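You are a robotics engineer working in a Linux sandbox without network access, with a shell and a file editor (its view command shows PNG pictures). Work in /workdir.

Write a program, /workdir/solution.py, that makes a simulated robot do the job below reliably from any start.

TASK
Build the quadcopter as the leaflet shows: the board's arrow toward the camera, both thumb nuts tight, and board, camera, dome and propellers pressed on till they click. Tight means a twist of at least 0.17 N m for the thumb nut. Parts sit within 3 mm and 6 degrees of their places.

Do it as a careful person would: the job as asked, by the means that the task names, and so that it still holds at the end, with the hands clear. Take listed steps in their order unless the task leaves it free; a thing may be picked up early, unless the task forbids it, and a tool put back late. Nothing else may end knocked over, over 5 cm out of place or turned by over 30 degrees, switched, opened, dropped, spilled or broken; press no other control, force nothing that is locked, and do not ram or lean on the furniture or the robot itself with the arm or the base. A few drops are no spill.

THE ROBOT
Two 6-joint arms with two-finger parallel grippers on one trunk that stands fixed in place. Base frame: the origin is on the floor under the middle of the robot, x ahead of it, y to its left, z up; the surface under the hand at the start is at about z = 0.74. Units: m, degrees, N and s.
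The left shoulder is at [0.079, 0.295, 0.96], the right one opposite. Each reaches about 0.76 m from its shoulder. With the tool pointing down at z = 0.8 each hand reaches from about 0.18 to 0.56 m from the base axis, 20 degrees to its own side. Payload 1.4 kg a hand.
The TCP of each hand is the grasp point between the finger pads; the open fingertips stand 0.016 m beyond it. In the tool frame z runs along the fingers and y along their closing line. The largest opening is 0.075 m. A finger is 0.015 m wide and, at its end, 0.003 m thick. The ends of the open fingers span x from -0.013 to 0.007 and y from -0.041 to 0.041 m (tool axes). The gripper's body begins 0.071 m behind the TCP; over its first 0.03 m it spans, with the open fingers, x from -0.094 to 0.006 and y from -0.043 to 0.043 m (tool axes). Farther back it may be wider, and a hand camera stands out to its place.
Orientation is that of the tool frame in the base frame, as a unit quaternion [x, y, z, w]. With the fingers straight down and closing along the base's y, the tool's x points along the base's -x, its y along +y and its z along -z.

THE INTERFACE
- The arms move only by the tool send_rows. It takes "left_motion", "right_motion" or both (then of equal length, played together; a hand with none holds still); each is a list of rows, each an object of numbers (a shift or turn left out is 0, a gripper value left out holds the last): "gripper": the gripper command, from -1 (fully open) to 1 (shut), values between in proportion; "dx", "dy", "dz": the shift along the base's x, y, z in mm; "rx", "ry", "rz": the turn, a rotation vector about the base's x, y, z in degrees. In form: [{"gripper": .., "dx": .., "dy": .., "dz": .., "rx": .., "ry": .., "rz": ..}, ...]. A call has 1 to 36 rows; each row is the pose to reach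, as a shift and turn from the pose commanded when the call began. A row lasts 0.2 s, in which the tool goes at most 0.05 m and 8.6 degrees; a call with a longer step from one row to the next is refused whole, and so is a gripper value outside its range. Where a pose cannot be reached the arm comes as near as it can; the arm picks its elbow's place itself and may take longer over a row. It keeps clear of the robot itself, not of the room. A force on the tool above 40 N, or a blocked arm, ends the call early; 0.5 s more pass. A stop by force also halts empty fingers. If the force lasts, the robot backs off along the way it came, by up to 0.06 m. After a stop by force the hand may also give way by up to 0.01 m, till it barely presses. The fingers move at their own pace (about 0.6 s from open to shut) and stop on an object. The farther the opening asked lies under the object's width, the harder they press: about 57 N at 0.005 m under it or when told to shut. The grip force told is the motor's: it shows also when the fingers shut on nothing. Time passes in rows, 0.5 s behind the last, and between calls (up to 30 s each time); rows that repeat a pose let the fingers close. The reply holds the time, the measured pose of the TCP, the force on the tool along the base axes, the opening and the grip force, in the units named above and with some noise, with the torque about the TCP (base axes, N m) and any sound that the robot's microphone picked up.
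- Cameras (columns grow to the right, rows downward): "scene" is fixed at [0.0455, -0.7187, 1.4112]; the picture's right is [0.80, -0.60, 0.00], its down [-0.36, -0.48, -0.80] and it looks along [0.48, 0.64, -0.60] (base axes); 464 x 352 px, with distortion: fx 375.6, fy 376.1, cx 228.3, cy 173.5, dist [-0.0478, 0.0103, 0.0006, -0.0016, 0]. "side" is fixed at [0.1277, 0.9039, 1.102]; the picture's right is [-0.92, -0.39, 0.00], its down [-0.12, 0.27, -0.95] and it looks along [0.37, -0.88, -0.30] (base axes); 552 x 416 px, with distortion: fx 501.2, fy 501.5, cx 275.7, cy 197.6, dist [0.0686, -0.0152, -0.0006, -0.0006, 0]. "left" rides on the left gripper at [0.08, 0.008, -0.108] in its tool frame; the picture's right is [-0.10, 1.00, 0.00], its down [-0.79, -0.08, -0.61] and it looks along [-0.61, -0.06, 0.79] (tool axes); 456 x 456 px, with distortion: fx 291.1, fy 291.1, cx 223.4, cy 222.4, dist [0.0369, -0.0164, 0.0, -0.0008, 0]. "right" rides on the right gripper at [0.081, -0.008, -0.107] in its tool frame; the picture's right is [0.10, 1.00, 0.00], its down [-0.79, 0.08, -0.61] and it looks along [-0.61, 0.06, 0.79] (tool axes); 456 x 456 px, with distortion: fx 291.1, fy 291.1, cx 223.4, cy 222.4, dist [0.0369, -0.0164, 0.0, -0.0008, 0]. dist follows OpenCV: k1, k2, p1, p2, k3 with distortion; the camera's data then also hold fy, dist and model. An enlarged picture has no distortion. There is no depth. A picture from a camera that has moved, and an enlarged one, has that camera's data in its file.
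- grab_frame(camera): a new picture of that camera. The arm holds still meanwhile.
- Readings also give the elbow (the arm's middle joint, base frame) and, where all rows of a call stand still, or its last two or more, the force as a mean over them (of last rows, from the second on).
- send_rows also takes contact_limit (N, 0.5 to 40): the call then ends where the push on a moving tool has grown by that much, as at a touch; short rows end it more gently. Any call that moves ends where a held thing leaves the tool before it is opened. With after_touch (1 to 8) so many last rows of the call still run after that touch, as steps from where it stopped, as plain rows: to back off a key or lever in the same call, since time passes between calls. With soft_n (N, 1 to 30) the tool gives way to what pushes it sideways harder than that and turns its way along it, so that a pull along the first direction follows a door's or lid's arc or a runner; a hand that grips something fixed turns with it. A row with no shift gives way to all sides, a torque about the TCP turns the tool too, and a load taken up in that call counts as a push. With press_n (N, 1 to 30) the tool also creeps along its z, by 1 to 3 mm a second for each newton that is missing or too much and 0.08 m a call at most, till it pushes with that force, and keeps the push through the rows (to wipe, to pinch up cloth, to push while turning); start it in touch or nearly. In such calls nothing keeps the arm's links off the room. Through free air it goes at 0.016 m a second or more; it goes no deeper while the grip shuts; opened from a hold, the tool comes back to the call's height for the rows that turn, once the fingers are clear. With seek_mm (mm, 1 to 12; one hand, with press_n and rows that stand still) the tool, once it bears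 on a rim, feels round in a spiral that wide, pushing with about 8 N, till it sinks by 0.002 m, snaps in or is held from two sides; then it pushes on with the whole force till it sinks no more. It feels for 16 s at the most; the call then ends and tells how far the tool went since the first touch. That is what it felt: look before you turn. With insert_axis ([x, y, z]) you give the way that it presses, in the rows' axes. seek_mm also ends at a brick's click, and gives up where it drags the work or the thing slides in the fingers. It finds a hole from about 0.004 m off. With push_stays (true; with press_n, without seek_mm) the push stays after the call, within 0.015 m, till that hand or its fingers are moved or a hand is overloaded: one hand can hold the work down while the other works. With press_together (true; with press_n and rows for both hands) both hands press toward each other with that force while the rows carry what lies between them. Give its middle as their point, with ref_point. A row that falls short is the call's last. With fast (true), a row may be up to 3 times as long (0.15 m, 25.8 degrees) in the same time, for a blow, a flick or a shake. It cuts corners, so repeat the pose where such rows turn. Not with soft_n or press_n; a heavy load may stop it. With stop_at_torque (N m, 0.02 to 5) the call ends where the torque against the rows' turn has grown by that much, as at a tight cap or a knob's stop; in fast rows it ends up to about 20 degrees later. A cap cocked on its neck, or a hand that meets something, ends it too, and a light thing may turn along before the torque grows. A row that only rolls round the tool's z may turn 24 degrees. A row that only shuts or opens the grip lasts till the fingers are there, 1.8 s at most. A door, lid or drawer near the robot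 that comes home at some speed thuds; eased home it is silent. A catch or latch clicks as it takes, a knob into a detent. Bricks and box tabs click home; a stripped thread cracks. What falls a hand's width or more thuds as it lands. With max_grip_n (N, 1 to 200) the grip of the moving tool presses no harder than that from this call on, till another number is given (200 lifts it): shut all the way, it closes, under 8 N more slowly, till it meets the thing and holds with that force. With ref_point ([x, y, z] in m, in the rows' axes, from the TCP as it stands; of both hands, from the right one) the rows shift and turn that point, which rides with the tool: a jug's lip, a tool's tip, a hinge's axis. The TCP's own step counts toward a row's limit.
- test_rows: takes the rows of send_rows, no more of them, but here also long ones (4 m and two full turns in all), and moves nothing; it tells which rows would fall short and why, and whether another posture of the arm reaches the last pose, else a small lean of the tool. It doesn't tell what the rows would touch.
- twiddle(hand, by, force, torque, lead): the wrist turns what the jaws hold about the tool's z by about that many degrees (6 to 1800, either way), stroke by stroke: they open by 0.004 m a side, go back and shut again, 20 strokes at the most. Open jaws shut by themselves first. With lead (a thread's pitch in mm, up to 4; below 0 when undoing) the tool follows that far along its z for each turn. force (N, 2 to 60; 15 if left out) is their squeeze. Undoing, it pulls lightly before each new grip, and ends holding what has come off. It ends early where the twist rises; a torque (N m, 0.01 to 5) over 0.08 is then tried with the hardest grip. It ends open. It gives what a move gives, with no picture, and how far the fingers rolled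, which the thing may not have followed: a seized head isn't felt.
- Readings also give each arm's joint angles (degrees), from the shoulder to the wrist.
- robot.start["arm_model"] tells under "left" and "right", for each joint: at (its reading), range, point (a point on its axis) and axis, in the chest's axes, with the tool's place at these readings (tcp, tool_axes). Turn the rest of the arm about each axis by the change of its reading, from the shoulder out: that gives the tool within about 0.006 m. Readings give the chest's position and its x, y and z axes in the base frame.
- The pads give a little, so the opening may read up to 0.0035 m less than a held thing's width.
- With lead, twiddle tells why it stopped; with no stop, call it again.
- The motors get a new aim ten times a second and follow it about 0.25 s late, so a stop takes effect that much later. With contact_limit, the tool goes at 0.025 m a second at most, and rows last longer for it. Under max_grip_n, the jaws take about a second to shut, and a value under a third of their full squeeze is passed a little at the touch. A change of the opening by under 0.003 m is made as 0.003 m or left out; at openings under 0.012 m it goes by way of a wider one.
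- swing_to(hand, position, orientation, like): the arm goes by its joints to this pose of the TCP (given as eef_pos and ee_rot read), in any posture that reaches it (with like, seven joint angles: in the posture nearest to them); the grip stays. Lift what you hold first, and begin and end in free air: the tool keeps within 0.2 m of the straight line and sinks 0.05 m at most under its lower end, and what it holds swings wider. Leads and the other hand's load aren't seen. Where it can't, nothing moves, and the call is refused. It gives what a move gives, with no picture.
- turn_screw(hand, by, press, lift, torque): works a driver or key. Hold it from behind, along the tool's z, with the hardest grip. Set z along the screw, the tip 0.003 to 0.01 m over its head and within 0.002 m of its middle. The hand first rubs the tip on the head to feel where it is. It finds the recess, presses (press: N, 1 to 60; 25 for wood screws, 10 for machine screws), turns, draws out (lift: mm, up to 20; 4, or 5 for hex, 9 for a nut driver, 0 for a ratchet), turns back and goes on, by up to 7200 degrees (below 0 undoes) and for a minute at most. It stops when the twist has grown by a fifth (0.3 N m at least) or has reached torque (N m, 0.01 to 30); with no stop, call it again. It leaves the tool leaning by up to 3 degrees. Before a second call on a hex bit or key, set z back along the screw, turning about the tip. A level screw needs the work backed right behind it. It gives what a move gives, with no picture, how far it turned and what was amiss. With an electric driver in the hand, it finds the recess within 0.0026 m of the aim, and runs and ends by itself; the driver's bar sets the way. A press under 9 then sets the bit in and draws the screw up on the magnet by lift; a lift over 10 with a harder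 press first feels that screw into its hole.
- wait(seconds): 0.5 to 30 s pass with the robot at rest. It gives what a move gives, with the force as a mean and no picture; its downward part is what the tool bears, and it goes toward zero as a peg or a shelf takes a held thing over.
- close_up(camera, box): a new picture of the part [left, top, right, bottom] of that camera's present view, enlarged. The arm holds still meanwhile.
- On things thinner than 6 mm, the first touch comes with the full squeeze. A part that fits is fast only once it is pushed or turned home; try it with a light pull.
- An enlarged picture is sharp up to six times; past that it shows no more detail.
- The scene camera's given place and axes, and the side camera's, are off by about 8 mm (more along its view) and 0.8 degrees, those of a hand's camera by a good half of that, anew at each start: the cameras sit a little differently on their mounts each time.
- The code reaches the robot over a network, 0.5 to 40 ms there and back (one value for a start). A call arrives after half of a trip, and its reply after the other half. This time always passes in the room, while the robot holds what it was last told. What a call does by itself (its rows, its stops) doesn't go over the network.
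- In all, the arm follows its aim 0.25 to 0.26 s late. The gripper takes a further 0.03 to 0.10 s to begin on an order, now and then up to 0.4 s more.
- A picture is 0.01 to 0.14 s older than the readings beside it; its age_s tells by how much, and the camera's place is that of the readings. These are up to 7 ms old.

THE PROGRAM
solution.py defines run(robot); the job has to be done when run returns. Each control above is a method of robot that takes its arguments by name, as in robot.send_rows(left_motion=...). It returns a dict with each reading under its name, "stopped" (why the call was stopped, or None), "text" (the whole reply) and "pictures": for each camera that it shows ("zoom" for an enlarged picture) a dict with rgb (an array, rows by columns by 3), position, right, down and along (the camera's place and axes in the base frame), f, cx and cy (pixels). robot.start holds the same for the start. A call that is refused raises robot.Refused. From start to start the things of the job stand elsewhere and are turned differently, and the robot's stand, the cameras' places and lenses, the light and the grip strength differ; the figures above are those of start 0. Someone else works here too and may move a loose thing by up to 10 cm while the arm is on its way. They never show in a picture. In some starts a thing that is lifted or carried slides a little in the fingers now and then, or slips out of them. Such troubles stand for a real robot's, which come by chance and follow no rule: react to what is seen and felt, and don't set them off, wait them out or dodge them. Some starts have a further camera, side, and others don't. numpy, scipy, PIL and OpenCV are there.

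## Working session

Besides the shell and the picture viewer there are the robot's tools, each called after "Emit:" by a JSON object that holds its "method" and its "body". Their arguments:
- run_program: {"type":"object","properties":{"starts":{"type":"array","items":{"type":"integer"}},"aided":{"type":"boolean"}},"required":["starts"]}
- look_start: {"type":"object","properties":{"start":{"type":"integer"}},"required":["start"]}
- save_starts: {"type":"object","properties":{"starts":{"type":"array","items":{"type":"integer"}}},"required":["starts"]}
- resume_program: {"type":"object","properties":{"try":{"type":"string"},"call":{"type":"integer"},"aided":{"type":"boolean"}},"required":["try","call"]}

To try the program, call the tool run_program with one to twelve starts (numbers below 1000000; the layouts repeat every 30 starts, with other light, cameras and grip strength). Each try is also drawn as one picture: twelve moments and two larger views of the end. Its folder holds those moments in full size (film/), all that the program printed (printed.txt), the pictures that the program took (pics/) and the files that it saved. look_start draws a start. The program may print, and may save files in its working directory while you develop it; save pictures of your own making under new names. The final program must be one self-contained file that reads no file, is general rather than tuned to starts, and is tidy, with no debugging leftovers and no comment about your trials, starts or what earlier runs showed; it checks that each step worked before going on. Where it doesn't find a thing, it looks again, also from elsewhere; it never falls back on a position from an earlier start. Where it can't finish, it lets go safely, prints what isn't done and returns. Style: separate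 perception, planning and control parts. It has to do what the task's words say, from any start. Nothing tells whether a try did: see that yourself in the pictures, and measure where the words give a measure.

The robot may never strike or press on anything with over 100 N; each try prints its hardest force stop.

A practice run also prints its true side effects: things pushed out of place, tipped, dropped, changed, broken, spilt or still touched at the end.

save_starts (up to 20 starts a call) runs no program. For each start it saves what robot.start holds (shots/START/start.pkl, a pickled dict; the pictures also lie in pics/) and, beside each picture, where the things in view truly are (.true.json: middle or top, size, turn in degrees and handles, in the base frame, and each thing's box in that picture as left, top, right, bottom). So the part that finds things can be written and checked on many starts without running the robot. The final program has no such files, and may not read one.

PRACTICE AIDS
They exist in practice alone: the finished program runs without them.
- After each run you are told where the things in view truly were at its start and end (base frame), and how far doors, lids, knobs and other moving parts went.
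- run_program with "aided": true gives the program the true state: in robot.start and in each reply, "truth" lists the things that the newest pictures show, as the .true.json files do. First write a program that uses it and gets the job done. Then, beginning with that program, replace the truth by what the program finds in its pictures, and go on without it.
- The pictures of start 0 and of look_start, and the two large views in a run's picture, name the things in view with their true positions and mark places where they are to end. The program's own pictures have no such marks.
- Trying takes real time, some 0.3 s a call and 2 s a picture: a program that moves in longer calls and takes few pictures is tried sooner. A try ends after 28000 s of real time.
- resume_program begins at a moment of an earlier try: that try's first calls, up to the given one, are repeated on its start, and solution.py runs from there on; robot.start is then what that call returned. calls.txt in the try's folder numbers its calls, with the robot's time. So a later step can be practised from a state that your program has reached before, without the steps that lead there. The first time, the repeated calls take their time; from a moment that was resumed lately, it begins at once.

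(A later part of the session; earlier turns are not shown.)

```bash
cd /workdir && cat src/j_job.py
```

```text
# ======================================================================================
# Control: moving over the table, searching, and moving parts about
# ======================================================================================

# Where a hand looks from (x, y to its own side, z, heading to its own side, tilt); the first is where it rests.
STATIONS = [(0.27, 0.42, 0.97, 15, 0), (0.28, 0.12, 0.97, -15, 0), (0.46, 0.16, 0.94, -15, 8),
            (0.47, 0.4, 0.94, 10, 8), (0.33, 0.2, 0.93, -95, 0), (0.56, 0.28, 0.93, 0, 22), (0.55, 0.1, 0.93, -20, 25),
            (0.4, 0.3, 0.95, 0, 0)]
# The height over the table above which nothing of the kit stands.
CARRY = 0.085


class Setback(Exception):
    """A step went wrong; it may be tried again."""


def alike(a, b, distance):
    """Whether two poses lie within a distance of each other, and less than an eighth of a turn apart."""
    return length((a - b)[:3, 3]) < distance and length(turn_of(a[:3, :3].T @ b[:3, :3])) < 45 * DEG


def station(hand, index):
    """The pose of a station, drawn in as far as the arm's reach asks."""
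    x, y, z, heading, tilt = STATIONS[index]
    poses = [aimed((x - back, y * hand.side, z), heading * hand.side, tilt) for back in np.arange(0, 0.08, 0.01)]
    return next((T for T in poses if hand.gauge.margin(T) > 8), max(poses, key=hand.gauge.margin))


class Handler:
    """Brings the hands to places, looks for parts, picks them up and sets them down."""

    def __init__(self, robot):
        self.hands = [Hand(robot, name) for name in HANDS]
        self.scene, self.planner = Scene(self.hands), None

    def other(self, hand):
        return self.hands[1] if hand is self.hands[0] else self.hands[0]

    @staticmethod
    def lowest(hand, T):
        """The height over the table of the lowest point of the gripper or of what it holds, with the tool at T."""
        load = [] if hand.held is None else [apply(hand.held.local, hand.held.model.corners)]
        return apply(T, np.vstack([GRIPPER_POINTS + GRIPPER_SLIDES * hand.opening, *load]))[:, 2].min() - TABLE

    def above(self, hand, T, height=CARRY):
        return raised(T, max(0.0, height - self.lowest(hand, T)))

    @staticmethod
    def go(hand, goal, **options):
        if not hand.line(goal, **options):
            raise Setback(f'the {hand.name} hand was stopped')

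    def go_exactly(self, hand, goal):
        """Goes slowly to a pose, and makes up for what the hand then falls short of it or overshoots."""
        aim = goal
        for attempt in range(5):
            self.go(hand, aim, step=0.012, free=attempt == 0)
            miss = goal[:3, 3] - hand.T[:3, 3]
            log('take error', twist_of(inv(goal) @ hand.T) / U)
            if length(miss) < 2.3 * MM:
                return
            aim = pose(None, np.clip(0.6 * miss, -3 * MM, 3 * MM)) @ aim
        if length(miss) > 5 * MM:
            raise Setback(f'something is in the way of the {hand.name} hand')

    def rise(self, hand):
        if self.lowest(hand, hand.T) < CARRY - 0.01:
            self.go(hand, self.above(hand, hand.T), free=False)

    def travel(self, hand, goal, opening=None):
        """Rises, if need be, and goes over everything to a pose."""
        self.rise(hand)
        hand.get_in_step()
        if not hand.follow([self.above(hand, T) for T in hand.sweep(self.above(hand, goal))], opening=opening):
            raise Setback(f'the {hand.name} hand was stopped on its way')

    def rest(self, hand):
        if length(hand.T[:2, 3] - station(hand, 0)[:2, 3]) > 0.03:
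            self.travel(hand, station(hand, 0), None if hand.held else WIDE)

    def look_from(self, hand, T):
        self.rest(self.other(hand))
        self.travel(hand, T, WIDE)
        self.scene.look(hand)

    def survey(self):
        """Calibrates both cameras and looks over the table."""
        for hand in self.hands:
            self.rest(self.other(hand))
            for index in (2, 7, 3):
                self.travel(hand, station(hand, index), WIDE)
                if self.scene.calibrate(hand):
                    break
            for index in (2, 6, 1, 4, 0, 3, 5):
                self.look_from(hand, station(hand, index))
        for part in self.scene.parts:
            if part.state == 'unseen':
                self.search(part)
        self.scene.map_table()
        self.planner = Planner(self.scene)

    def viewpoints(self, spot):
        """Hands and their poses that show a spot from various sides."""
        for swing, hand in itertools.product((0, 50, -50), sorted(self.hands, key=lambda h: -h.side * spot[1])):
            heading = math.degrees(math.atan2(*(spot - hand.linkage.foot)[1::-1])) + swing
            poses = (aimed(spot, heading, tilt) @ place(0.022, 0, -0.175) for tilt in range(0, 50, 10))
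            yield from itertools.islice(((hand, T) for T in poses if hand.gauge.margin(T) > 6), 1)

    def search(self, part):
        """Looks for a missing part where it seemed to show, where it was last, and then everywhere."""
        def missing():
            return len(self.scene.those('unseen', part.kind, part.colour))

        before, visited = missing(), []
        views = [] if part.local is None else list(itertools.islice(self.viewpoints(part.middle), 3))
        views += [(hand, station(hand, index)) for hand in self.hands for index in (2, 6, 5, 3, 7, 1, 4, 0)]
        while views and missing() >= before:
            spot = self.scene.hint(part, visited)
            if spot is not None and len(visited) < 6:
                visited.append(spot)
                views[:0] = itertools.islice(self.viewpoints(spot), 2)
            hand, T = views.pop(0)
            self.look_from(hand, T)
            if missing() >= before and part.state == 'unseen' and part.local is not None:
                self.scene.find_askew(hand, part)
        part.sought = missing() >= before

    def approach(self, move, opening):
        """Comes down to a part, looking again on the way."""
        hand, part, planned = move.hand, move.part, move.part.T
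        self.rest(self.other(hand))
        self.travel(hand, planned @ move.tool, opening)
        self.scene.look(hand)
        if part.root.state != 'unseen':
            self.scene.inspect(hand, part)
        if part.root.state == 'unseen':
            raise Setback(f'the {part} is not where it was')
        if not alike(part.T, planned, 0.012) or not self.planner.can_take(move):
            raise Setback(f'the {part} does not lie as planned')
        top = apply(part.T, part.model.corners)[:, 2].max() - TABLE
        self.go(hand, self.above(hand, part.T @ move.tool, top + 0.008))
        if not self.scene.inspect(hand, part) or not alike(part.T, planned, 0.03):
            raise Setback(f'the {part} is not where it was')
        self.go_exactly(hand, part.T @ move.tool)

    def rake(self, move):
        """Draws a part nearer with the shut fingertips, and looks whether it came along."""
        hand, part = move.hand, move.part
        self.approach(move, 0)
        before, start = part.T, raised(part.T @ move.tool, -3 * MM)
        part.state, part.local = 'unseen', move.goal
        self.go(hand, start, free=False)
        self.go(hand, pose(None, move.stroke) @ start, step=0.005, free=False)
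        self.go(hand, pose(None, -0.005 * unit(move.stroke)) @ raised(hand.T, 0.012), free=False)
        self.search(part)
        log('RAKED', part, part.state, before[:2, 3] * 100, yaw_of(before), part.T[:2, 3] * 100, yaw_of(part.T), move.goal[:2, 3] * 100, yaw_of(move.goal))
        if length(part.T[:3, 3] - before[:3, 3]) < 8 * MM:
            raise Setback(f'the {part} did not come along')

    def grip(self, move):
        """Shuts the fingers on a part, and checks by their opening that they have it."""
        hand, part = move.hand, move.part
        self.approach(move, move.width + 2 * TAKE_GAP)
        hand.set_opening(0)
        log('gripped', part, hand.opening / MM, move.width / MM)
        if not -0.005 < hand.opening - move.width < 0.003:
            hand.set_opening(move.width + 2 * TAKE_GAP)
            self.scene.belief.doubt(part.root, 5, 5)
            raise Setback(f'the fingers missed the {part}')

    def take(self, move):
        hand, part = move.hand, move.part
        self.grip(move)
        local = inv(hand.T) @ part.T
        local[1, 3] -= (local @ move.tool)[1, 3]
        part.state, part.parent, part.local = 'held', hand, local
        hand.held, hand.taken, hand.width, hand.balks = part, local, hand.opening, 0
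        self.go(hand, self.above(hand, hand.T))
        self.check_held(hand)

    def check_held(self, hand, target=None):
        """Sees how the part lies in the fingers, and where the target is."""
        if not hand.holding or not self.scene.inspect_held(hand):
            raise Setback(f'the {hand.held} is not held as it should be')
        if target is not None and not self.scene.inspect_target(hand, target):
            raise Setback(f'the {target} is not where it was')

    def let_go(self, hand, parent=None):
        part, T = hand.held, hand.held.T
        hand.set_opening(hand.opening + 2 * LEAVE_GAP + 2 * MM)
        hand.held, part.parent, part.state = None, parent, 'mounted' if parent else 'loose'
        part.local = place(*T[:2, 3], TABLE, yaw_of(T)) if parent is None else inv(parent.T) @ T
        self.scene.belief.forget(part, 2, 3)

    def bring(self, move, goal):
        """Carries the held part over a goal, and checks that there still is room."""
        hand = move.hand
        self.rest(self.other(hand))
        self.planner.can_leave(move, goal())
        self.travel(hand, goal() @ move.tool)
        self.scene.look(hand)
        self.check_held(hand)
        if self.scene.hub.state == 'unseen' or not self.planner.can_leave(move, goal()):
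            raise Setback(f'there is no room for the {move.part}')

    def set_down(self, move):
        hand = move.hand
        self.bring(move, lambda: move.goal)
        T = move.goal @ move.tool
        self.go(hand, raised(T, 0.01 - self.lowest(hand, T)))
        self.check_held(hand)
        self.go(hand, raised(T, -0.001 - self.lowest(hand, T)), step=0.005, free=False)
        log('DOWN', self.lowest(hand, hand.T) / MM)
        if self.lowest(hand, hand.T) > 6 * MM:
            raise Setback(f'something lies under the {move.part}')
        self.let_go(hand)
        if tilt_of(move.goal) > 20:
            move.part.state, move.part.local = 'unseen', move.goal
        if abs(hand.T[2, 1]) > 0.5:
            # One finger is under the part, and has to be drawn out first.
            self.go(hand, hand.T @ place(z=-0.03), free=False)
        self.rise(hand)
        self.scene.look(hand)


# ======================================================================================
# Control: building
# ======================================================================================

# The twist beyond that of the running nut at which it counts as tight (N m); the margin is for the reading's noise.
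TIGHT = 0.25
# The pushes that are tried in turn until a part clicks (N).
PUSHES, SHOVE = (15, 23, 30), 33
# How far a motor may stand aside of its place before its arm is set straight, and before that counts as a fault.
STRAIGHT, CROOKED = 1.2 * MM, 2.5 * MM
MOST_STEPS, MOST_SETBACKS, MOST_CHECKS = 180, 30, 4


def on_nut(nut, heading):
    """The tool pose for turning a nut on its stud."""
    return aimed(nut.T[:3, 3] + (0, 0, 21.5 * MM), heading) @ place(2 * MM)


class Builder(Handler):
    """Fills the leaflet's seats in their order."""

    def __init__(self, robot):
        super().__init__(robot)
        self.steps = leaflet(self.scene.hub)
        self.running, self.checks = {hand: [0.08] for hand in self.hands}, collections.Counter()
        # What may end a step early: one of its checks, a refused call, or a computation with too little to go on.
        self.troubles = (Setback, robot.Refused, ValueError, cv2.error)

    def mount(self, move):
        """Puts the held part into its seat, clicks it home if it is of that kind, and checks it there."""
        hand, part, seat = move.hand, move.part, move.seat
        seat.turn_like(move.goal)
        self.bring(move, lambda: seat.T)
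        hand.clicked = False
        try:
            self.fit_in(hand, seat)
        except self.troubles:
            # A part that has clicked, or has slipped out over its seat, is looked for there.
            if hand.holding and not hand.clicked:
                raise
        self.let_go(hand, seat.parent)
        seat.part, seat.done = part, hand.clicked if part.kind in CLICKING else part.kind != 'nut'
        part.local = raised(seat.local, 0 if seat.done else seat.rest)
        self.scene.belief.forget(part, 0.7, 1.5)
        self.scene.belief.doubt(self.scene.hub, 1, 1)
        self.go(hand, raised(hand.T, 0.035), free=False)
        self.verify(hand, seat)

    def fit_in(self, hand, seat):
        """Sets the held part into its fit; if it is to click there and does not, it is lifted and set in anew."""
        for again in (False, True):
            if again:
                self.travel(hand, seat.T @ inv(hand.held.local))
                self.scene.belief.doubt(self.scene.hub, 1.5, 1)
            self.check_held(hand, seat.parent)
            self.lower(hand, seat, seat.entry + 0.02)
            self.scene.look(hand)
            self.check_held(hand, seat.parent)
            self.insert(hand, seat)
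            if seat.kind not in CLICKING or self.press_home(hand, seat, again):
                return
        hand.balks += 2
        raise Setback(f'the {hand.held} does not click')

    def lower(self, hand, seat, height, step=0.02, free=True, aside=(0, 0)):
        """Brings the held part to a height over its seat, and a little aside; gives the height that it reached."""
        self.go(hand, pose(None, (*aside, height)) @ seat.T @ inv(hand.held.local), step=step, free=free)
        return hand.held.T[2, 3] - seat.T[2, 3]

    def insert(self, hand, seat):
        """Lets the held part down into its fit with light touches.

        Whenever it meets a rim it tries anew, allowing for how far it has landed off so far, and in a widening spiral.
        """
        part, height, inside, misses = hand.held, seat.entry, seat.rest + 1.6 * MM, []
        for attempt in range(24):
            radius, angle = 0.08 * attempt * MM, 2.4 * attempt
            aside = radius * np.array([math.cos(angle), math.sin(angle)]) - np.sum(misses, axis=0) / (attempt + 0.7)
            height = self.lower(hand, seat, height + 4 * MM, 0.01, attempt == 0, aside)
            self.check_held(hand, seat.parent)
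            log('HOVER', part, twist_of(inv(seat.T) @ part.T) / U, aside / MM)
            while height > inside:
                aim = max(height - 10 * MM, seat.rest - 2.5 * MM)
                height = self.lower(hand, seat, aim, 0.004, False, aside * (height > seat.entry - 2 * MM))
                log('TAP', aim / MM, twist_of(inv(seat.T) @ part.T) / U)
                if height > aim + 3 * MM:
                    break
            self.scene.belief.doubt(self.scene.hub, 0.5, 0.5)
            self.check_held(hand, seat.parent)
            *miss, height = part.T[:3, 3] - seat.T[:3, 3]
            log('SEEN', part, twist_of(inv(seat.T) @ part.T) / U)
            straight = length(miss) < 2.5 * MM and tilt_of(inv(seat.T) @ part.T) < 4
            if straight and height <= inside + (seat.entry - inside) / 6:
                return
            misses.append(np.clip(miss - aside, -4 * MM, 4 * MM))
            self.lower(hand, seat, height + 12 * MM, free=False)
        hand.balks += 2
        raise Setback(f'the {part} does not go in')

    def press_home(self, hand, seat, hardest=True):
        """Pushes ever harder; true once it has clicked. The hub is held down for the camera, which overhangs."""
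        holder = self.other(hand) if seat.kind == 'camera' else None
        if holder:
            self.hold_down(holder)
        for force in PUSHES:
            if not hand.clicked:
                hand.press(force)
                log('PRESS', force, hand.clicked, hand.reply[hand.name + '_force'], twist_of(inv(seat.T) @ hand.held.T) / U if hand.held else '')
        hand.ease()
        if hardest and not hand.clicked:
            hand.shove(SHOVE)
            log('SHOVE', hand.clicked, twist_of(inv(seat.T) @ hand.held.T) / U if hand.held else '')
        if holder:
            holder.ease()
            self.go(holder, raised(holder.T @ place(z=-0.09), 0.02), free=False)
        return hand.clicked

    def push_home(self, seat):
        """Pushes on a part that lies in its seat without having clicked, this time with the shut fingertips."""
        part, move = seat.part, self.planner.pushing(seat.part)
        if move is None:
            raise Setback(f'the {part} cannot be pushed')
        hand = move.hand
        self.rest(self.other(hand))
        self.travel(hand, part.T @ move.tool, 0)
        for height in (0.02, 0.003):
            self.scene.look(hand)
            if part.root.state == 'unseen' or not self.scene.inspect(hand, part.root):
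                raise Setback(f'the {part} is not where it was')
            self.go(hand, raised(part.T @ move.tool, height), step=0.012)
        hand.clicked = False
        seat.done = self.press_home(hand, seat)
        self.go(hand, raised(hand.T, 0.035), free=False)
        hand.set_opening(WIDE)
        if not seat.done:
            self.scene.look(hand)
            self.unseat(seat, self.scene.misfit(hand, part, seat.local))
        part.local = seat.local

    def unseat(self, seat, off):
        """Gives up a part that lies off its seat by a twist, or is not seen there, so that it is fetched anew."""
        part = seat.part
        part.local = seat.T if off is None else seat.T @ twist(off)
        part.state, part.parent, seat.part, seat.done = 'unseen' if off is None else 'loose', None, None, False
        self.scene.belief.forget(part, 3, 3)
        raise Setback(f'the {part} is not home in its seat')

    def hold_down(self, hand):
        """Presses the shut fingertips on the hub, across from the camera's socket."""
        hub, local = self.scene.hub, holding_down(hand)
        self.travel(hand, raised(hub.T @ local @ place(z=-0.09), 0.02), 0)
        self.scene.look(hand)
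        self.go(hand, raised(hub.T @ local @ place(z=-0.015), 0.015))
        self.scene.look(hand)
        self.go(hand, raised(hub.T @ local, 0.003), step=0.01)
        if length((hand.T - hub.T @ local)[:3, 3]) > 0.012:
            raise Setback('the hub cannot be held down')
        hand.press(4)
        log('HOLD', twist_of(inv(hub.T @ local) @ hand.T) / U)

    def verify(self, hand, seat):
        """Looks whether a part is in its seat; if it is not, it counts as loose or as missing again."""
        part, hub, views = seat.part, self.scene.hub, self.viewpoints(seat.T[:3, 3])
        self.scene.look(hand)
        off = self.scene.misfit(hand, part, seat.local)
        for hand, T in itertools.islice(views, 2):
            if off is None or not seat.is_filled(off):
                self.scene.belief.doubt(hub, 3, 3)
                self.look_from(hand, T)
                off = self.scene.misfit(hand, part, seat.local)
        if hub.state != 'unseen' and (off is None or not (seat.is_filled(off) or seat.kind in CLICKING and seat.done)):
            self.unseat(seat, off)

    def tighten(self, seat):
        """Runs a nut down its stud, stroke by stroke, while the other hand holds the frame by a far motor."""
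        nut, hub = seat.part, self.scene.hub
        hand = self.hands[0] if seat.T[1, 3] > hub.T[1, 3] else self.hands[1]
        hold = self.planner.steadying(self.other(hand), nut.T[:3, 3])
        if hold is None or hand.gauge.margin(on_nut(nut, 0)) < 4:
            raise Setback('the frame cannot be held while the nut is turned')
        log('HOLDER', hold.cost, hold.part.T[:2, 3], 180 - tilt_of(hold.tool), yaw_of(hold.part.T @ hold.tool @ pose(DOWN)))
        self.grip(hold)
        headings = [heading for heading in range(180, -181, -5) if hand.gauge.margin(on_nut(nut, heading)) > 3]
        self.travel(hand, on_nut(nut, headings[0]), NUT_OPENING)
        self.scene.belief.doubt(hub, 1.5, 1)
        self.scene.look(hand)
        self.go_exactly(hand, raised(on_nut(nut, headings[0]), 0.025))
        for _ in range(18):
            self.scene.belief.doubt(hub, 1, 0.7)
            self.scene.look(hand)
            off = self.scene.misfit(hand, nut, seat.local)
            if off is None or not seat.is_filled(off):
                break
            nut.local = raised(seat.local, max(off[2], 0))
            if self.stroke(hand, nut, headings[0], headings[-1], off[2]):
                seat.done = bool(off[2] < 2 * MM)
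                break
        self.go(hand, raised(hand.T, 0.035), free=False)
        hold.hand.set_opening(hold.width + 2 * TAKE_GAP)
        self.rise(hold.hand)
        self.scene.belief.doubt(hub, 3, 2)
        self.verify(hand, seat)
        if not seat.done:
            raise Setback('the nut is not tight')

    def stroke(self, hand, nut, first, last, height):
        """Turns a nut that is at a height over its seat from one heading toward another; true once it is tight."""
        def swing(start, end, free):
            headings = np.linspace(start, end, math.ceil(abs(end - start) / 8) + 1)[1:]
            if not hand.follow([on_nut(nut, heading) for heading in headings], free=free):
                raise Setback('the hand was stopped on the nut')

        if length(hand.T[:3, 3] - on_nut(nut, first)[:3, 3]) > 2 * MM:
            self.go_exactly(hand, on_nut(nut, first))
        hand.set_opening(0)
        heading, running, excess = first, np.median(self.running[hand]), [0, 0, 0]
        while heading > last and np.mean(excess[-3:]) < TIGHT:
            step = 110 if height > 2.5 * MM else 8 if max(excess[-2:]) > 0.1 or heading == first else 24
            swing(heading, max(heading - step, last), False)
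            heading = max(heading - step, last)
            if hand.opening < 0.02:
                raise Setback('the nut slipped out of the fingers')
            excess.append(hand.torque - running)
            if height > 1.5 * MM:
                self.running[hand].append(hand.torque)
            log('TURN', heading, running, excess[-1], hand.opening / MM, twist_of(inv(on_nut(nut, heading)) @ hand.T) / U)
        hand.set_opening(NUT_OPENING)
        if np.mean(excess[-3:]) >= TIGHT:
            return True
        swing(heading, first, True)
        return False

    def crooked(self, limit):
        """The seats whose arms have swivelled so far that their motors stand aside by more than a limit."""
        return [seat for seat in sum(self.steps, []) if seat.kind == 'arm' and seat.done and abs(seat.aside) > limit]

    def check_is_due(self):
        """The arms have play on their pins, so they are checked after each step from that of the nuts on."""
        steps = self.left_to_do()
        return all(step[0].kind != 'nut' for step in steps) and self.checks[len(steps)] < MOST_CHECKS

    def check_arms(self):
        """Looks at the whole frame past the shut fingers, and sets the arms straight that need it."""
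        stage, hub = len(self.left_to_do()), self.scene.hub
        self.checks[stage] += 1
        hand = self.hands[self.checks[stage] % 2]
        self.rest(self.other(hand))
        self.travel(hand, hub.T @ aimed((0, -0.04, 0.15), 90), 0)
        self.scene.look(hand)
        if hub.state == 'unseen' or not self.scene.inspect_arms(hand):
            raise Setback('the arms cannot be made out')
        log('ARMS', stage, hand.name, np.array([seat.aside for seat in self.steps[2]]) / MM, truth_asides())
        if not self.crooked(STRAIGHT):
            self.checks[stage] = MOST_CHECKS
        elif self.check_is_due():
            for seat in self.crooked(STRAIGHT):
                self.straighten(seat)

    def straighten(self, seat):
        """Swivels an arm back: the open fingers are centred on the place of its motor, and shut for a moment."""
        arm, move = seat.part, self.planner.centring(seat.part)
        if move is None:
            raise Setback(f'the {arm} cannot be set straight')
        hand, opening = move.hand, move.width + 2 * TAKE_GAP
        self.approach(move, opening)
        tool, offsets = inv(arm.T) @ move.part.T @ move.tool, []
        for attempt in range(8):
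            self.go(hand, seat.T @ tool @ place(y=-sum(offsets) / (attempt + 1)), step=0.005, free=False)
            self.scene.inspect(hand, arm)
            offsets.append((inv(seat.T @ tool) @ hand.T)[1, 3] + sum(offsets) / (attempt + 1))
            log('CENTRE', hand.name, move.part, seat.aside / MM, twist_of(inv(seat.T @ tool) @ hand.T) / U)
            if abs((inv(seat.T @ tool) @ hand.T)[1, 3]) < 0.5 * MM:
                break
        hand.set_opening(0)
        log('SHUT', hand.opening / MM, twist_of(inv(seat.T @ tool) @ hand.T) / U)
        hand.set_opening(opening)
        arm.local = seat.local
        self.scene.belief.forget(arm, 1.5, 1.5)
        self.scene.belief.doubt(self.scene.hub, 1, 1)
        self.rise(hand)

    def carry_out(self, move):
        """Makes a move; it stays among the planner's failures unless it comes to its end."""
        self.planner.failures.append(move)
        if move.stroke is not None:
            self.rake(move)
        else:
            if not move.hand.held:
                self.take(move)
            self.mount(move) if move.seat else self.set_down(move)
        self.planner.failures.pop()

    def left_to_do(self):
        return [[seat for seat in step if not seat.done] for step in self.steps if not all(s.done for s in step)]

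    def advance(self):
        """Does the next thing that the job needs."""
        scene, planner, seats = self.scene, self.planner, next(iter(self.left_to_do()), [])
        carrier = next((hand for hand in self.hands if hand.held), None)
        wanted = [part for part in scene.those('unseen') if not part.sought or part is scene.hub
                  or any(str(seat) == str(part) and not scene.those('loose', seat.kind, seat.colour) for seat in seats)]
        placed = next((seat for seat in seats if seat.part), None)
        if wanted and not carrier:
            self.search(wanted[0])
            if wanted[0].sought:
                raise Setback(f'the {wanted[0]} is not to be found')
        elif self.check_is_due() and not carrier:
            self.check_arms()
        elif placed and not carrier:
            self.tighten(placed) if placed.kind == 'nut' else self.push_home(placed)
        else:
            move = planner.onward(carrier, seats) if carrier else planner.next_move(seats)
            if move is None:
                for part in scene.those('loose', seats[0].kind):
                    part.state = 'unseen'
                raise Setback(f'no way is found to go on with the {seats[0]}')
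            log('MOVE', move.part, move.hand.name, move.cost, 'tilt', 180 - tilt_of(move.tool), move.part.T[:2, 3] * 100, move.goal[:2, 3] * 100, yaw_of(move.goal), 'seat' if move.seat else 'aside')
            self.carry_out(move)

    def recover(self):
        """Frees both hands from what they press on or hold still, and notes whether a part was lost."""
        for hand in self.hands:
            hand.ease()
            if hand.held and not hand.holding:
                part, hand.held = hand.held, None
                part.local, part.parent, part.state = place(*part.T[:2, 3], TABLE), None, 'unseen'
            elif hand.gripping and not hand.held:
                hand.set_opening(hand.opening + 2 * LEAVE_GAP)
        for hand in self.hands:
            if self.lowest(hand, hand.T) < CARRY - 0.01:
                hand.line(self.above(hand, hand.T), free=False)
        self.scene.belief.doubt(self.scene.hub, 3, 3)

    def put_away(self, hand):
        """Lays down what a hand still holds, on a free place or else gently on what is below it."""
        try:
            move = self.planner.aside(hand.held)
            if move:
                self.set_down(move)
        except Setback:
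            self.recover()
        if hand.held:
            hand.line(raised(hand.T, -self.lowest(hand, hand.T) - 0.003), free=False, contact_limit=8)
            self.let_go(hand)

    def build(self):
        """Goes on, and recovers from setbacks, until the job is done or there have been too many of them."""
        setbacks, shaken = 0, False
        for _ in range(MOST_STEPS):
            if not (self.left_to_do() or self.check_is_due()) or setbacks >= MOST_SETBACKS:
                return
            try:
                if shaken:
                    shaken = False
                    self.recover()
                self.advance() if self.planner else self.survey()
            except self.troubles as trouble:
                print(f'Setback: {trouble}.')
                log('SETBACK', trouble)
                setbacks, shaken = setbacks + 1, True
            checkpoint(self, shaken)

    def finish(self):
        """Lets go of everything, takes the hands clear, and tells what is not done."""
        with contextlib.suppress(*self.troubles):
            self.recover()
        for hand in self.hands:
            with contextlib.suppress(*self.troubles):
                if hand.held:
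                    self.put_away(hand)
                self.rest(hand)
        for seat in sum(self.left_to_do(), []):
            print(f'Not done: the {seat}.')
        for seat in self.crooked(CROOKED):
            print(f'Not straight: the motor of a {seat} stands {abs(seat.aside) / MM:.1f} mm aside.')
```

```bash
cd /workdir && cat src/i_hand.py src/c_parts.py
```

```text
# ======================================================================================
# Control: moving one hand
# ======================================================================================

def camera_pose(picture):
    u, _, vt = np.linalg.svd(np.array([picture['right'], picture['down'], picture['along']], float).T)
    return pose(u @ vt, picture['position'])


class Hand:
    """Moves one tool through true poses, allowing for the arm's errors and for its joints' friction."""

    def __init__(self, robot, name):
        self.robot, self.name, self.side = robot, name, 1 if name == 'left' else -1
        self.linkage = Linkage(robot.start['arm_model'][name], np.array(robot.start['chest position']))
        self.gauge = Gauge(self.linkage)
        self.friction, self.bias = np.array([0.15, 0.34, 0.15, 0.15, 0.2, 0.22]), np.zeros(6)
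        self.held, self.taken, self.width, self.balks = None, None, None, 0
        self.clicked = self.pressing = self.swaying = False
        self._note(robot.start)
        self.command, self.in_step = self.read, False
        self.told_mount = inv(self.read) @ camera_pose(robot.start['pictures'][name])
        self.mount, self.white, self.view, self.zoom = self.told_mount, None, None, None

    def _note(self, reply):
        self.reply, self.opening = reply, reply[self.name + '_width']
        self.clicked |= any(sound in str(reply.get('heard')) for sound in ('snap', 'click'))
        self.read = pose(Rotation.from_quat(reply[self.name + '_ee_rot']).as_matrix(), reply[self.name + '_eef_pos'])
        return reply

    @property
    def angles(self):
        return self.linkage.solve(self.read)

    @property
    def T(self):
        return self.gauge.truly(self.angles)[0]

    @property
    def gripping(self):
        return self.reply[self.name + '_grasp_force'] > 5

    @property
    def holding(self):
        """Whether the fingers still stand as they did on the part that they took."""
        return self.gripping and self.opening > max(self.width - 0.007, 0.004)

    def picture(self, box=None):
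        """A picture of this hand's camera, enlarged if a box is given; it is taken anew while the arm still sways."""
        for _ in range(3):
            if self.swaying:
                self._note(self.robot.wait(seconds=0.5))
            if box is None:
                picture = self.robot.grab_frame(camera=self.name)['pictures'][self.name]
            else:
                picture = self.robot.close_up(camera=self.name, box=box)['pictures']['zoom']
            before, self.read = self.read, camera_pose(picture) @ inv(self.told_mount)
            self.swaying = length((self.read - before)[:3, 3]) > 3 * MM
            if not self.swaying:
                break
        return picture

    def _rows(self, commands, step):
        """Splits a path of commanded poses into steps that are short enough."""
        before = self.command
        for T in commands:
            shift, swing = T[:3, 3] - before[:3, 3], turn_of(T[:3, :3] @ before[:3, :3].T)
            n = max(1, math.ceil(length(shift) / step), math.ceil(length(swing) / (8.3 * DEG)))
            yield from (pose(turn(swing * k / n) @ before[:3, :3], before[:3, 3] + shift * k / n)
                        for k in range(1, n + 1))
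            before = T

    def _send(self, commands, opening=None, **options):
        rows = []
        for T in commands:
            values = np.r_[(T[:3, 3] - self.command[:3, 3]) / MM, turn_of(T[:3, :3] @ self.command[:3, :3].T) / DEG]
            rows.append(dict(zip(('dx', 'dy', 'dz', 'rx', 'ry', 'rz'), values.round(3).tolist())))
            if opening is not None:
                rows[-1]['gripper'] = float(np.clip(1 - 2 * opening / WIDE, -1, 1))
        reply = self._note(self.robot.send_rows(**{self.name + '_motion': rows}, **options))
        self.command, self.swaying = commands[-1], length((commands[-1] - self.command)[:3, 3]) > 0.1
        log('rows', self.name, len(rows), options, reply)
        if reply['stopped'] or 'press_n' in options:
            self.command, self.in_step = self.read, False
        elif 'out of reach' in reply['text']:
            self.command, self.in_step = self.linkage.frames(self.angles + self.bias)[0], False
        return reply

    def get_in_step(self):
        """Makes the commanded pose a known one again, if the arm can take it; for free air only."""
        if not self.in_step:
            T = self.read
            with contextlib.suppress(self.robot.Refused):
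                self._note(self.robot.swing_to(hand=self.name, position=T[:3, 3].tolist(),
                                               orientation=Rotation.from_matrix(T[:3, :3]).as_quat().tolist(),
                                               like=self.reply[self.name + '_joint angles']))
                self.command, self.in_step = T, True

    def follow(self, poses, step=0.045, opening=None, free=True, **options):
        """Goes through true poses, by at most step a row; false if the move was stopped."""
        before, lead, commands = self.angles, np.zeros(6), []
        for T in poses:
            q = self.gauge.joints(T)
            lead = np.clip(lead + (q - before) / 0.15, -1, 1)
            commands.append(self.linkage.frames(q + self.bias + lead * self.friction)[0])
            before = q
        rows = list(self._rows(commands, step))
        while rows:
            turned = [length(turn_of(T[:3, :3] @ self.command[:3, :3].T)) > 160 * DEG for T in rows[:36]]
            n = turned.index(True) if any(turned) else len(turned)
            stopped = self._send(rows[:n], opening, **options)['stopped']
            if stopped:
                # A finger that still touched a part which was let go stops the call as it comes clear.
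                return self.held is None and 'left the tool' in stopped and self.line(poses[-1], free=False)
            rows = rows[n:]
        log('Q', self.name, free, self.in_step, self.held is not None, before, self.angles, lead, self.bias, self.friction)
        if free and self.in_step and before[2] > 60:
            miss = np.clip(before - self.angles, -0.4, 0.4)
            self.bias = np.clip(self.bias + 0.15 * miss, -1.5, 1.5)
            self.friction = np.clip(self.friction + 0.1 * miss * lead, 0.03, 1.0)
        return True

    def line(self, goal, step=0.03, **options):
        """Goes to a pose along a straight line."""
        start = self.T
        shift, swing = goal[:3, 3] - start[:3, 3], turn_of(goal[:3, :3] @ start[:3, :3].T)
        n = max(1, math.ceil(length(shift) / step))
        return self.follow([pose(turn(swing * k / n) @ start[:3, :3], start[:3, 3] + shift * k / n)
                            for k in range(1, n + 1)], **options)

    def sweep(self, goal):
        """Poses on the way to a goal, as the joints would go there."""
        start, end = self.angles, self.gauge.joints(goal)
        poses = [self.gauge.truly(start + (end - start) * s)[0] for s in np.linspace(0, 1, 5)]
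        n = 4 * max(max(length(b[:3, 3] - a[:3, 3]) / 0.043, length(turn_of(b[:3, :3] @ a[:3, :3].T)) / (7.6 * DEG))
                    for a, b in zip(poses, poses[1:]))
        return [self.gauge.truly(start + (end - start) * s)[0] for s in np.linspace(0, 1, math.ceil(n) + 2)[1:]]

    def set_opening(self, opening):
        """Moves the fingers; if a jolt halts them, they are told again."""
        if self._send([self.command], opening)['stopped']:
            self._send([self.command], opening)

    def press(self, force):
        """Pushes straight down with a force, which stays until the hand is moved."""
        self._send([self.command] * 12, press_n=force, insert_axis=[0, 0, -1], push_stays=True)
        self.pressing = force > 1

    def ease(self):
        if self.pressing:
            self.press(1)

    def shove(self, force):
        """Pushes down harder than press can, by aiming deep and stopping at a force."""
        self.pressing = self.line(raised(self.T, -0.08), free=False, contact_limit=force)
        self.ease()

    @property
    def torque(self):
        """The torque that resists a clockwise turn about the vertical."""
        return self.reply[self.name + '_torque'][2]
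# ======================================================================================
# Perception: the kit and the gripper (mm; each part stands on z = 0)
# ======================================================================================

DECK, BEAM, PLATE, MOTOR, MAST = 10.0, 23.5, 27.5, 43.0, 60.0
STUD, REACH, MAST_AT, SOCKET_AT = 52.0, 118.0, 58.0, -57.4
# The gripper's largest opening (m).
WIDE = 0.075
ARM_COLOURS = {45: 'white', 135: 'white', 225: 'red', 315: 'red'}
PROP_COLOURS = {45: 'blue', 135: 'orange', 225: 'blue', 315: 'orange'}


def bevelled(a, b, z0, z1, cut, colour, edges):
    rings = ((cut, z0), (0, z0 + cut), (0, z1 - cut), (cut, z1))
    return Solid([[(x, y, z) for x, y in cut_rectangle(a - d, b - d, 0.02 if d else cut)] for d, z in rings],
                 colour, edges)


def pin(x, y, radius, z0, z1, colour):
    return lathe(x, y, [(radius, z0), (radius, z1 - 1.5), (radius - 1, z1)], colour, 12, 'outline')


def tab(x0, x1, y0, y1):
    rings = ((0, DECK), (0, DECK + 3.2), (0.7, DECK + 3.9))
    return Solid([[(x, y, z) for x, y in rectangle(x0 + d, x1 - d, y0 + d, y1 - d)] for d, z in rings],
                 'black', 'outline')


def hub_solids(colour):
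    solids = [prism(cut_rectangle(68, 68, 39.8), 5, DECK, colour), prism(circle(0, 0, 55, 8), 0, 5, 'black', 'none'),
              tab(-7.5, 7.5, -47.1, -45), patch([(-7.1, -27), (0, -40.2), (7.1, -27)], DECK, 'yellow'),
              lathe(0, MAST_AT, [(5.9, DECK), (5.9, MAST - 0.8), (5.1, MAST)], 'black', 16, 'outline'),
              pin(0, MAST_AT, 3, MAST, 67, 'steel')]
    for yaw, mark in ARM_COLOURS.items():
        seat = [patch(rectangle(33, 66, -8, 8), DECK, mark), pin(39, 0, 2.45, DECK, 21, 'steel'),
                pin(59, 0, 2.45, DECK, 21, 'steel')]
        solids += [solid.turned(yaw) for solid in seat] + [tab(19, 21.2, -7.5, 7.5).turned(yaw - 45)]
    for side in (-1, 1):
        solids += [lathe(side * STUD, 0, [(5.35, DECK), (5.35, BEAM)], 'brass', 6, 'all'),
                   pin(side * STUD, 0, 2.9, BEAM, 41.8, 'steel'),
                   patch(rectangle(side * 15 - 2.5, side * 15 + 2.5, -15, 15), DECK, 'yellow'),
                   tab(side * 13.25 - 1, side * 13.25 + 1, -65.8, -47.2)]
    return solids


def arm_solids(colour):
    return [lathe(0, 0, [(20.35, 0), (20.35, BEAM)], colour, 24), box(-86, -15, -8, 8, DECK, BEAM, colour),
            box(-45.7, -15, -7.7, 7.7, 0, DECK, colour), pin(-28, 0, 1.95, BEAM, 31.8, colour),
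            box(-51, -36, -2.8, 2.8, BEAM, 24.4, 'black', 'outline'),
            patch(rectangle(-51, -36, -0.8, 0.8), 24.4, 'yellow'),
            lathe(0, 0, [(13.9, BEAM), (13.9, 36.8)], 'black', 24),
            lathe(0, 0, [(13.95, 36.8), (13.95, 40.3), (12.1, MOTOR)], 'steel', 24), pin(0, 0, 2.5, MOTOR, 51, 'steel'),
            *[patch(circle(x, 0, 3, 16), BEAM, 'hole') for x in (-79, -59)],
            *[patch(circle(x, y, 2.26, 6), MOTOR, 'orange') for x, y in circle(0, 0, 8.8, 6)]]


def guard_solids(colour):
    solids = (bow(0, 14.95, 19.6, 0, 360, 0, 11.9, colour, 20) + bow(-28, 2.6, 6.6, 0, 360, 0, 4.8, colour, 12)
              + bow(0, 56.1, 59.1, -70, 70, 21, 28, colour, 14) + [box(-23, -19, -3, 3, 0, 4.8, colour, 'outline')])
    for yaw in (-62, 0, 62):
        solids += [box(18.6, 58.9, -1.9, 1.9, 0, 3.4, colour).turned(yaw),
                   box(56.4, 58.9, -1.9, 1.9, 3.4, 21, colour).turned(yaw)]
    return solids


def plate_solids(colour):
    half = [box(42, 62, -11.9, 11.9, 0, 3.9, colour), patch(circle(STUD, 0, 3.7, 16), 3.9, 'steel'),
            box(19.4, 22.1, -40.8, 40.8, 4, 16.3, colour), box(-19.4, 19.4, 38.4, 40.8, 4, 16.3, colour)]
    return [prism(cut_rectangle(42, 44, 14), 0, 4, colour)] + half + [solid.turned(180) for solid in half]


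def battery_solids(colour):
    return [bevelled(18.35, 37, 0, 30, 2.2, colour, 'outline'), patch(rectangle(-15.6, 15.6, -7.1, 7.1), 30, 'white')]


def board_solids(colour):
    rail = Solid([[(x, y, z) for x, y in rectangle(12.4, 17.9 - d, d - 17.9, 17.9 - d)]
                  for d, z in ((0.7, 0), (0, 0.7), (0, 8.7))], 'black', 'outline')
    return [box(-18, 18, -18, 18, 8.7, 10.6, colour), box(-4.6, 4.6, -4.6, 4.6, 10.6, 12, 'black'),
            prism([(-7, -7), (0, -17), (7, -7)], 10.6, 12.3, 'yellow'), rail, rail.turned(180)]


def camera_solids(colour):
    lens = lathe(0, 0, [(7.05, 9), (7.05, 19.4), (6.4, 20)], 'black', 16).moved(pose(rx(90), (0, 0, 13 * MM)))
    return [bevelled(11, 9, 0, 24, 2, colour, 'all'), lens]


def nut_solids(colour):
    return [lathe(0, 0, [(7.45, 0), (7.45, 9)], colour), lathe(0, 0, [(12.3, 9), (12.3, 21)], colour, 24),
            patch(circle(0, 0, 4.5, 16), 21, 'black')]


def dome_solids(colour):
    return [lathe(0, 0, [(17.05, 0), (17.05, 12), (12.05, 16)], colour, 24)]


def prop_solids(colour):
    rings = [[(8.8 * math.sin(u) * math.cos(v), 1.1 * math.sin(u) * math.sin(v), 25.8 - 23.8 * math.cos(u))
              for v in np.arange(8) * math.pi / 4] for u in np.linspace(0.12, math.pi - 0.12, 9)]
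    pitch = -18.8 if colour == 'blue' else 18.8
    blade = Solid(rings, colour, 'outline').moved(pose(rx(pitch) @ ry(90) @ rz(90), (0, 0, 4.9 * MM)))
    return [lathe(0, 0, [(7.5, 0), (7.5, 14), (4.5, 16)], colour), blade, blade.turned(180)]


def gripper_solids(opening):
    """The fingers at an opening (m) and the body behind them, in the tool frame."""
    half, solids = opening / MM / 2, []
    # Height, front edge, back edge, inner face and outer face of a finger.
    levels = [(-54, 8.9, -86, 3.8, 22.5), (-44.5, 6.9, -60.9, 3.25, 21.3), (-26.7, 7.1, -42.8, 1.95, 13.45),
              (-8.9, 6.5, -24.5, 0.25, 7), (15, 6.8, -5.4, -0.05, 2.85), (16, 5.1, -3.3, 0.65, 1.6)]
    for side in (1, -1):
        rings = [[(x, y, z) for x, y in rectangle(back, front, *sorted((side * (half + inner), side * (half + outer))))]
                 for z, front, back, inner, outer in levels]
        solids += [Solid(rings[k:k + 2], 'gripper', 'outline') for k in range(len(rings) - 1)]
        solids.append(box(-94, 7, *sorted((side * (half + 3), side * (half + 23))), -62, -54, 'gripper', 'none'))
    return solids + [box(-40, 7, half - 35, half + 22, -64, -56, 'gripper', 'none'),
                     box(-94, 7, -43, 43, -101, -63, 'gripper', 'none')]


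@functools.lru_cache(maxsize=8)
def gripper_model(opening):
    return Model(gripper_solids(opening))
```

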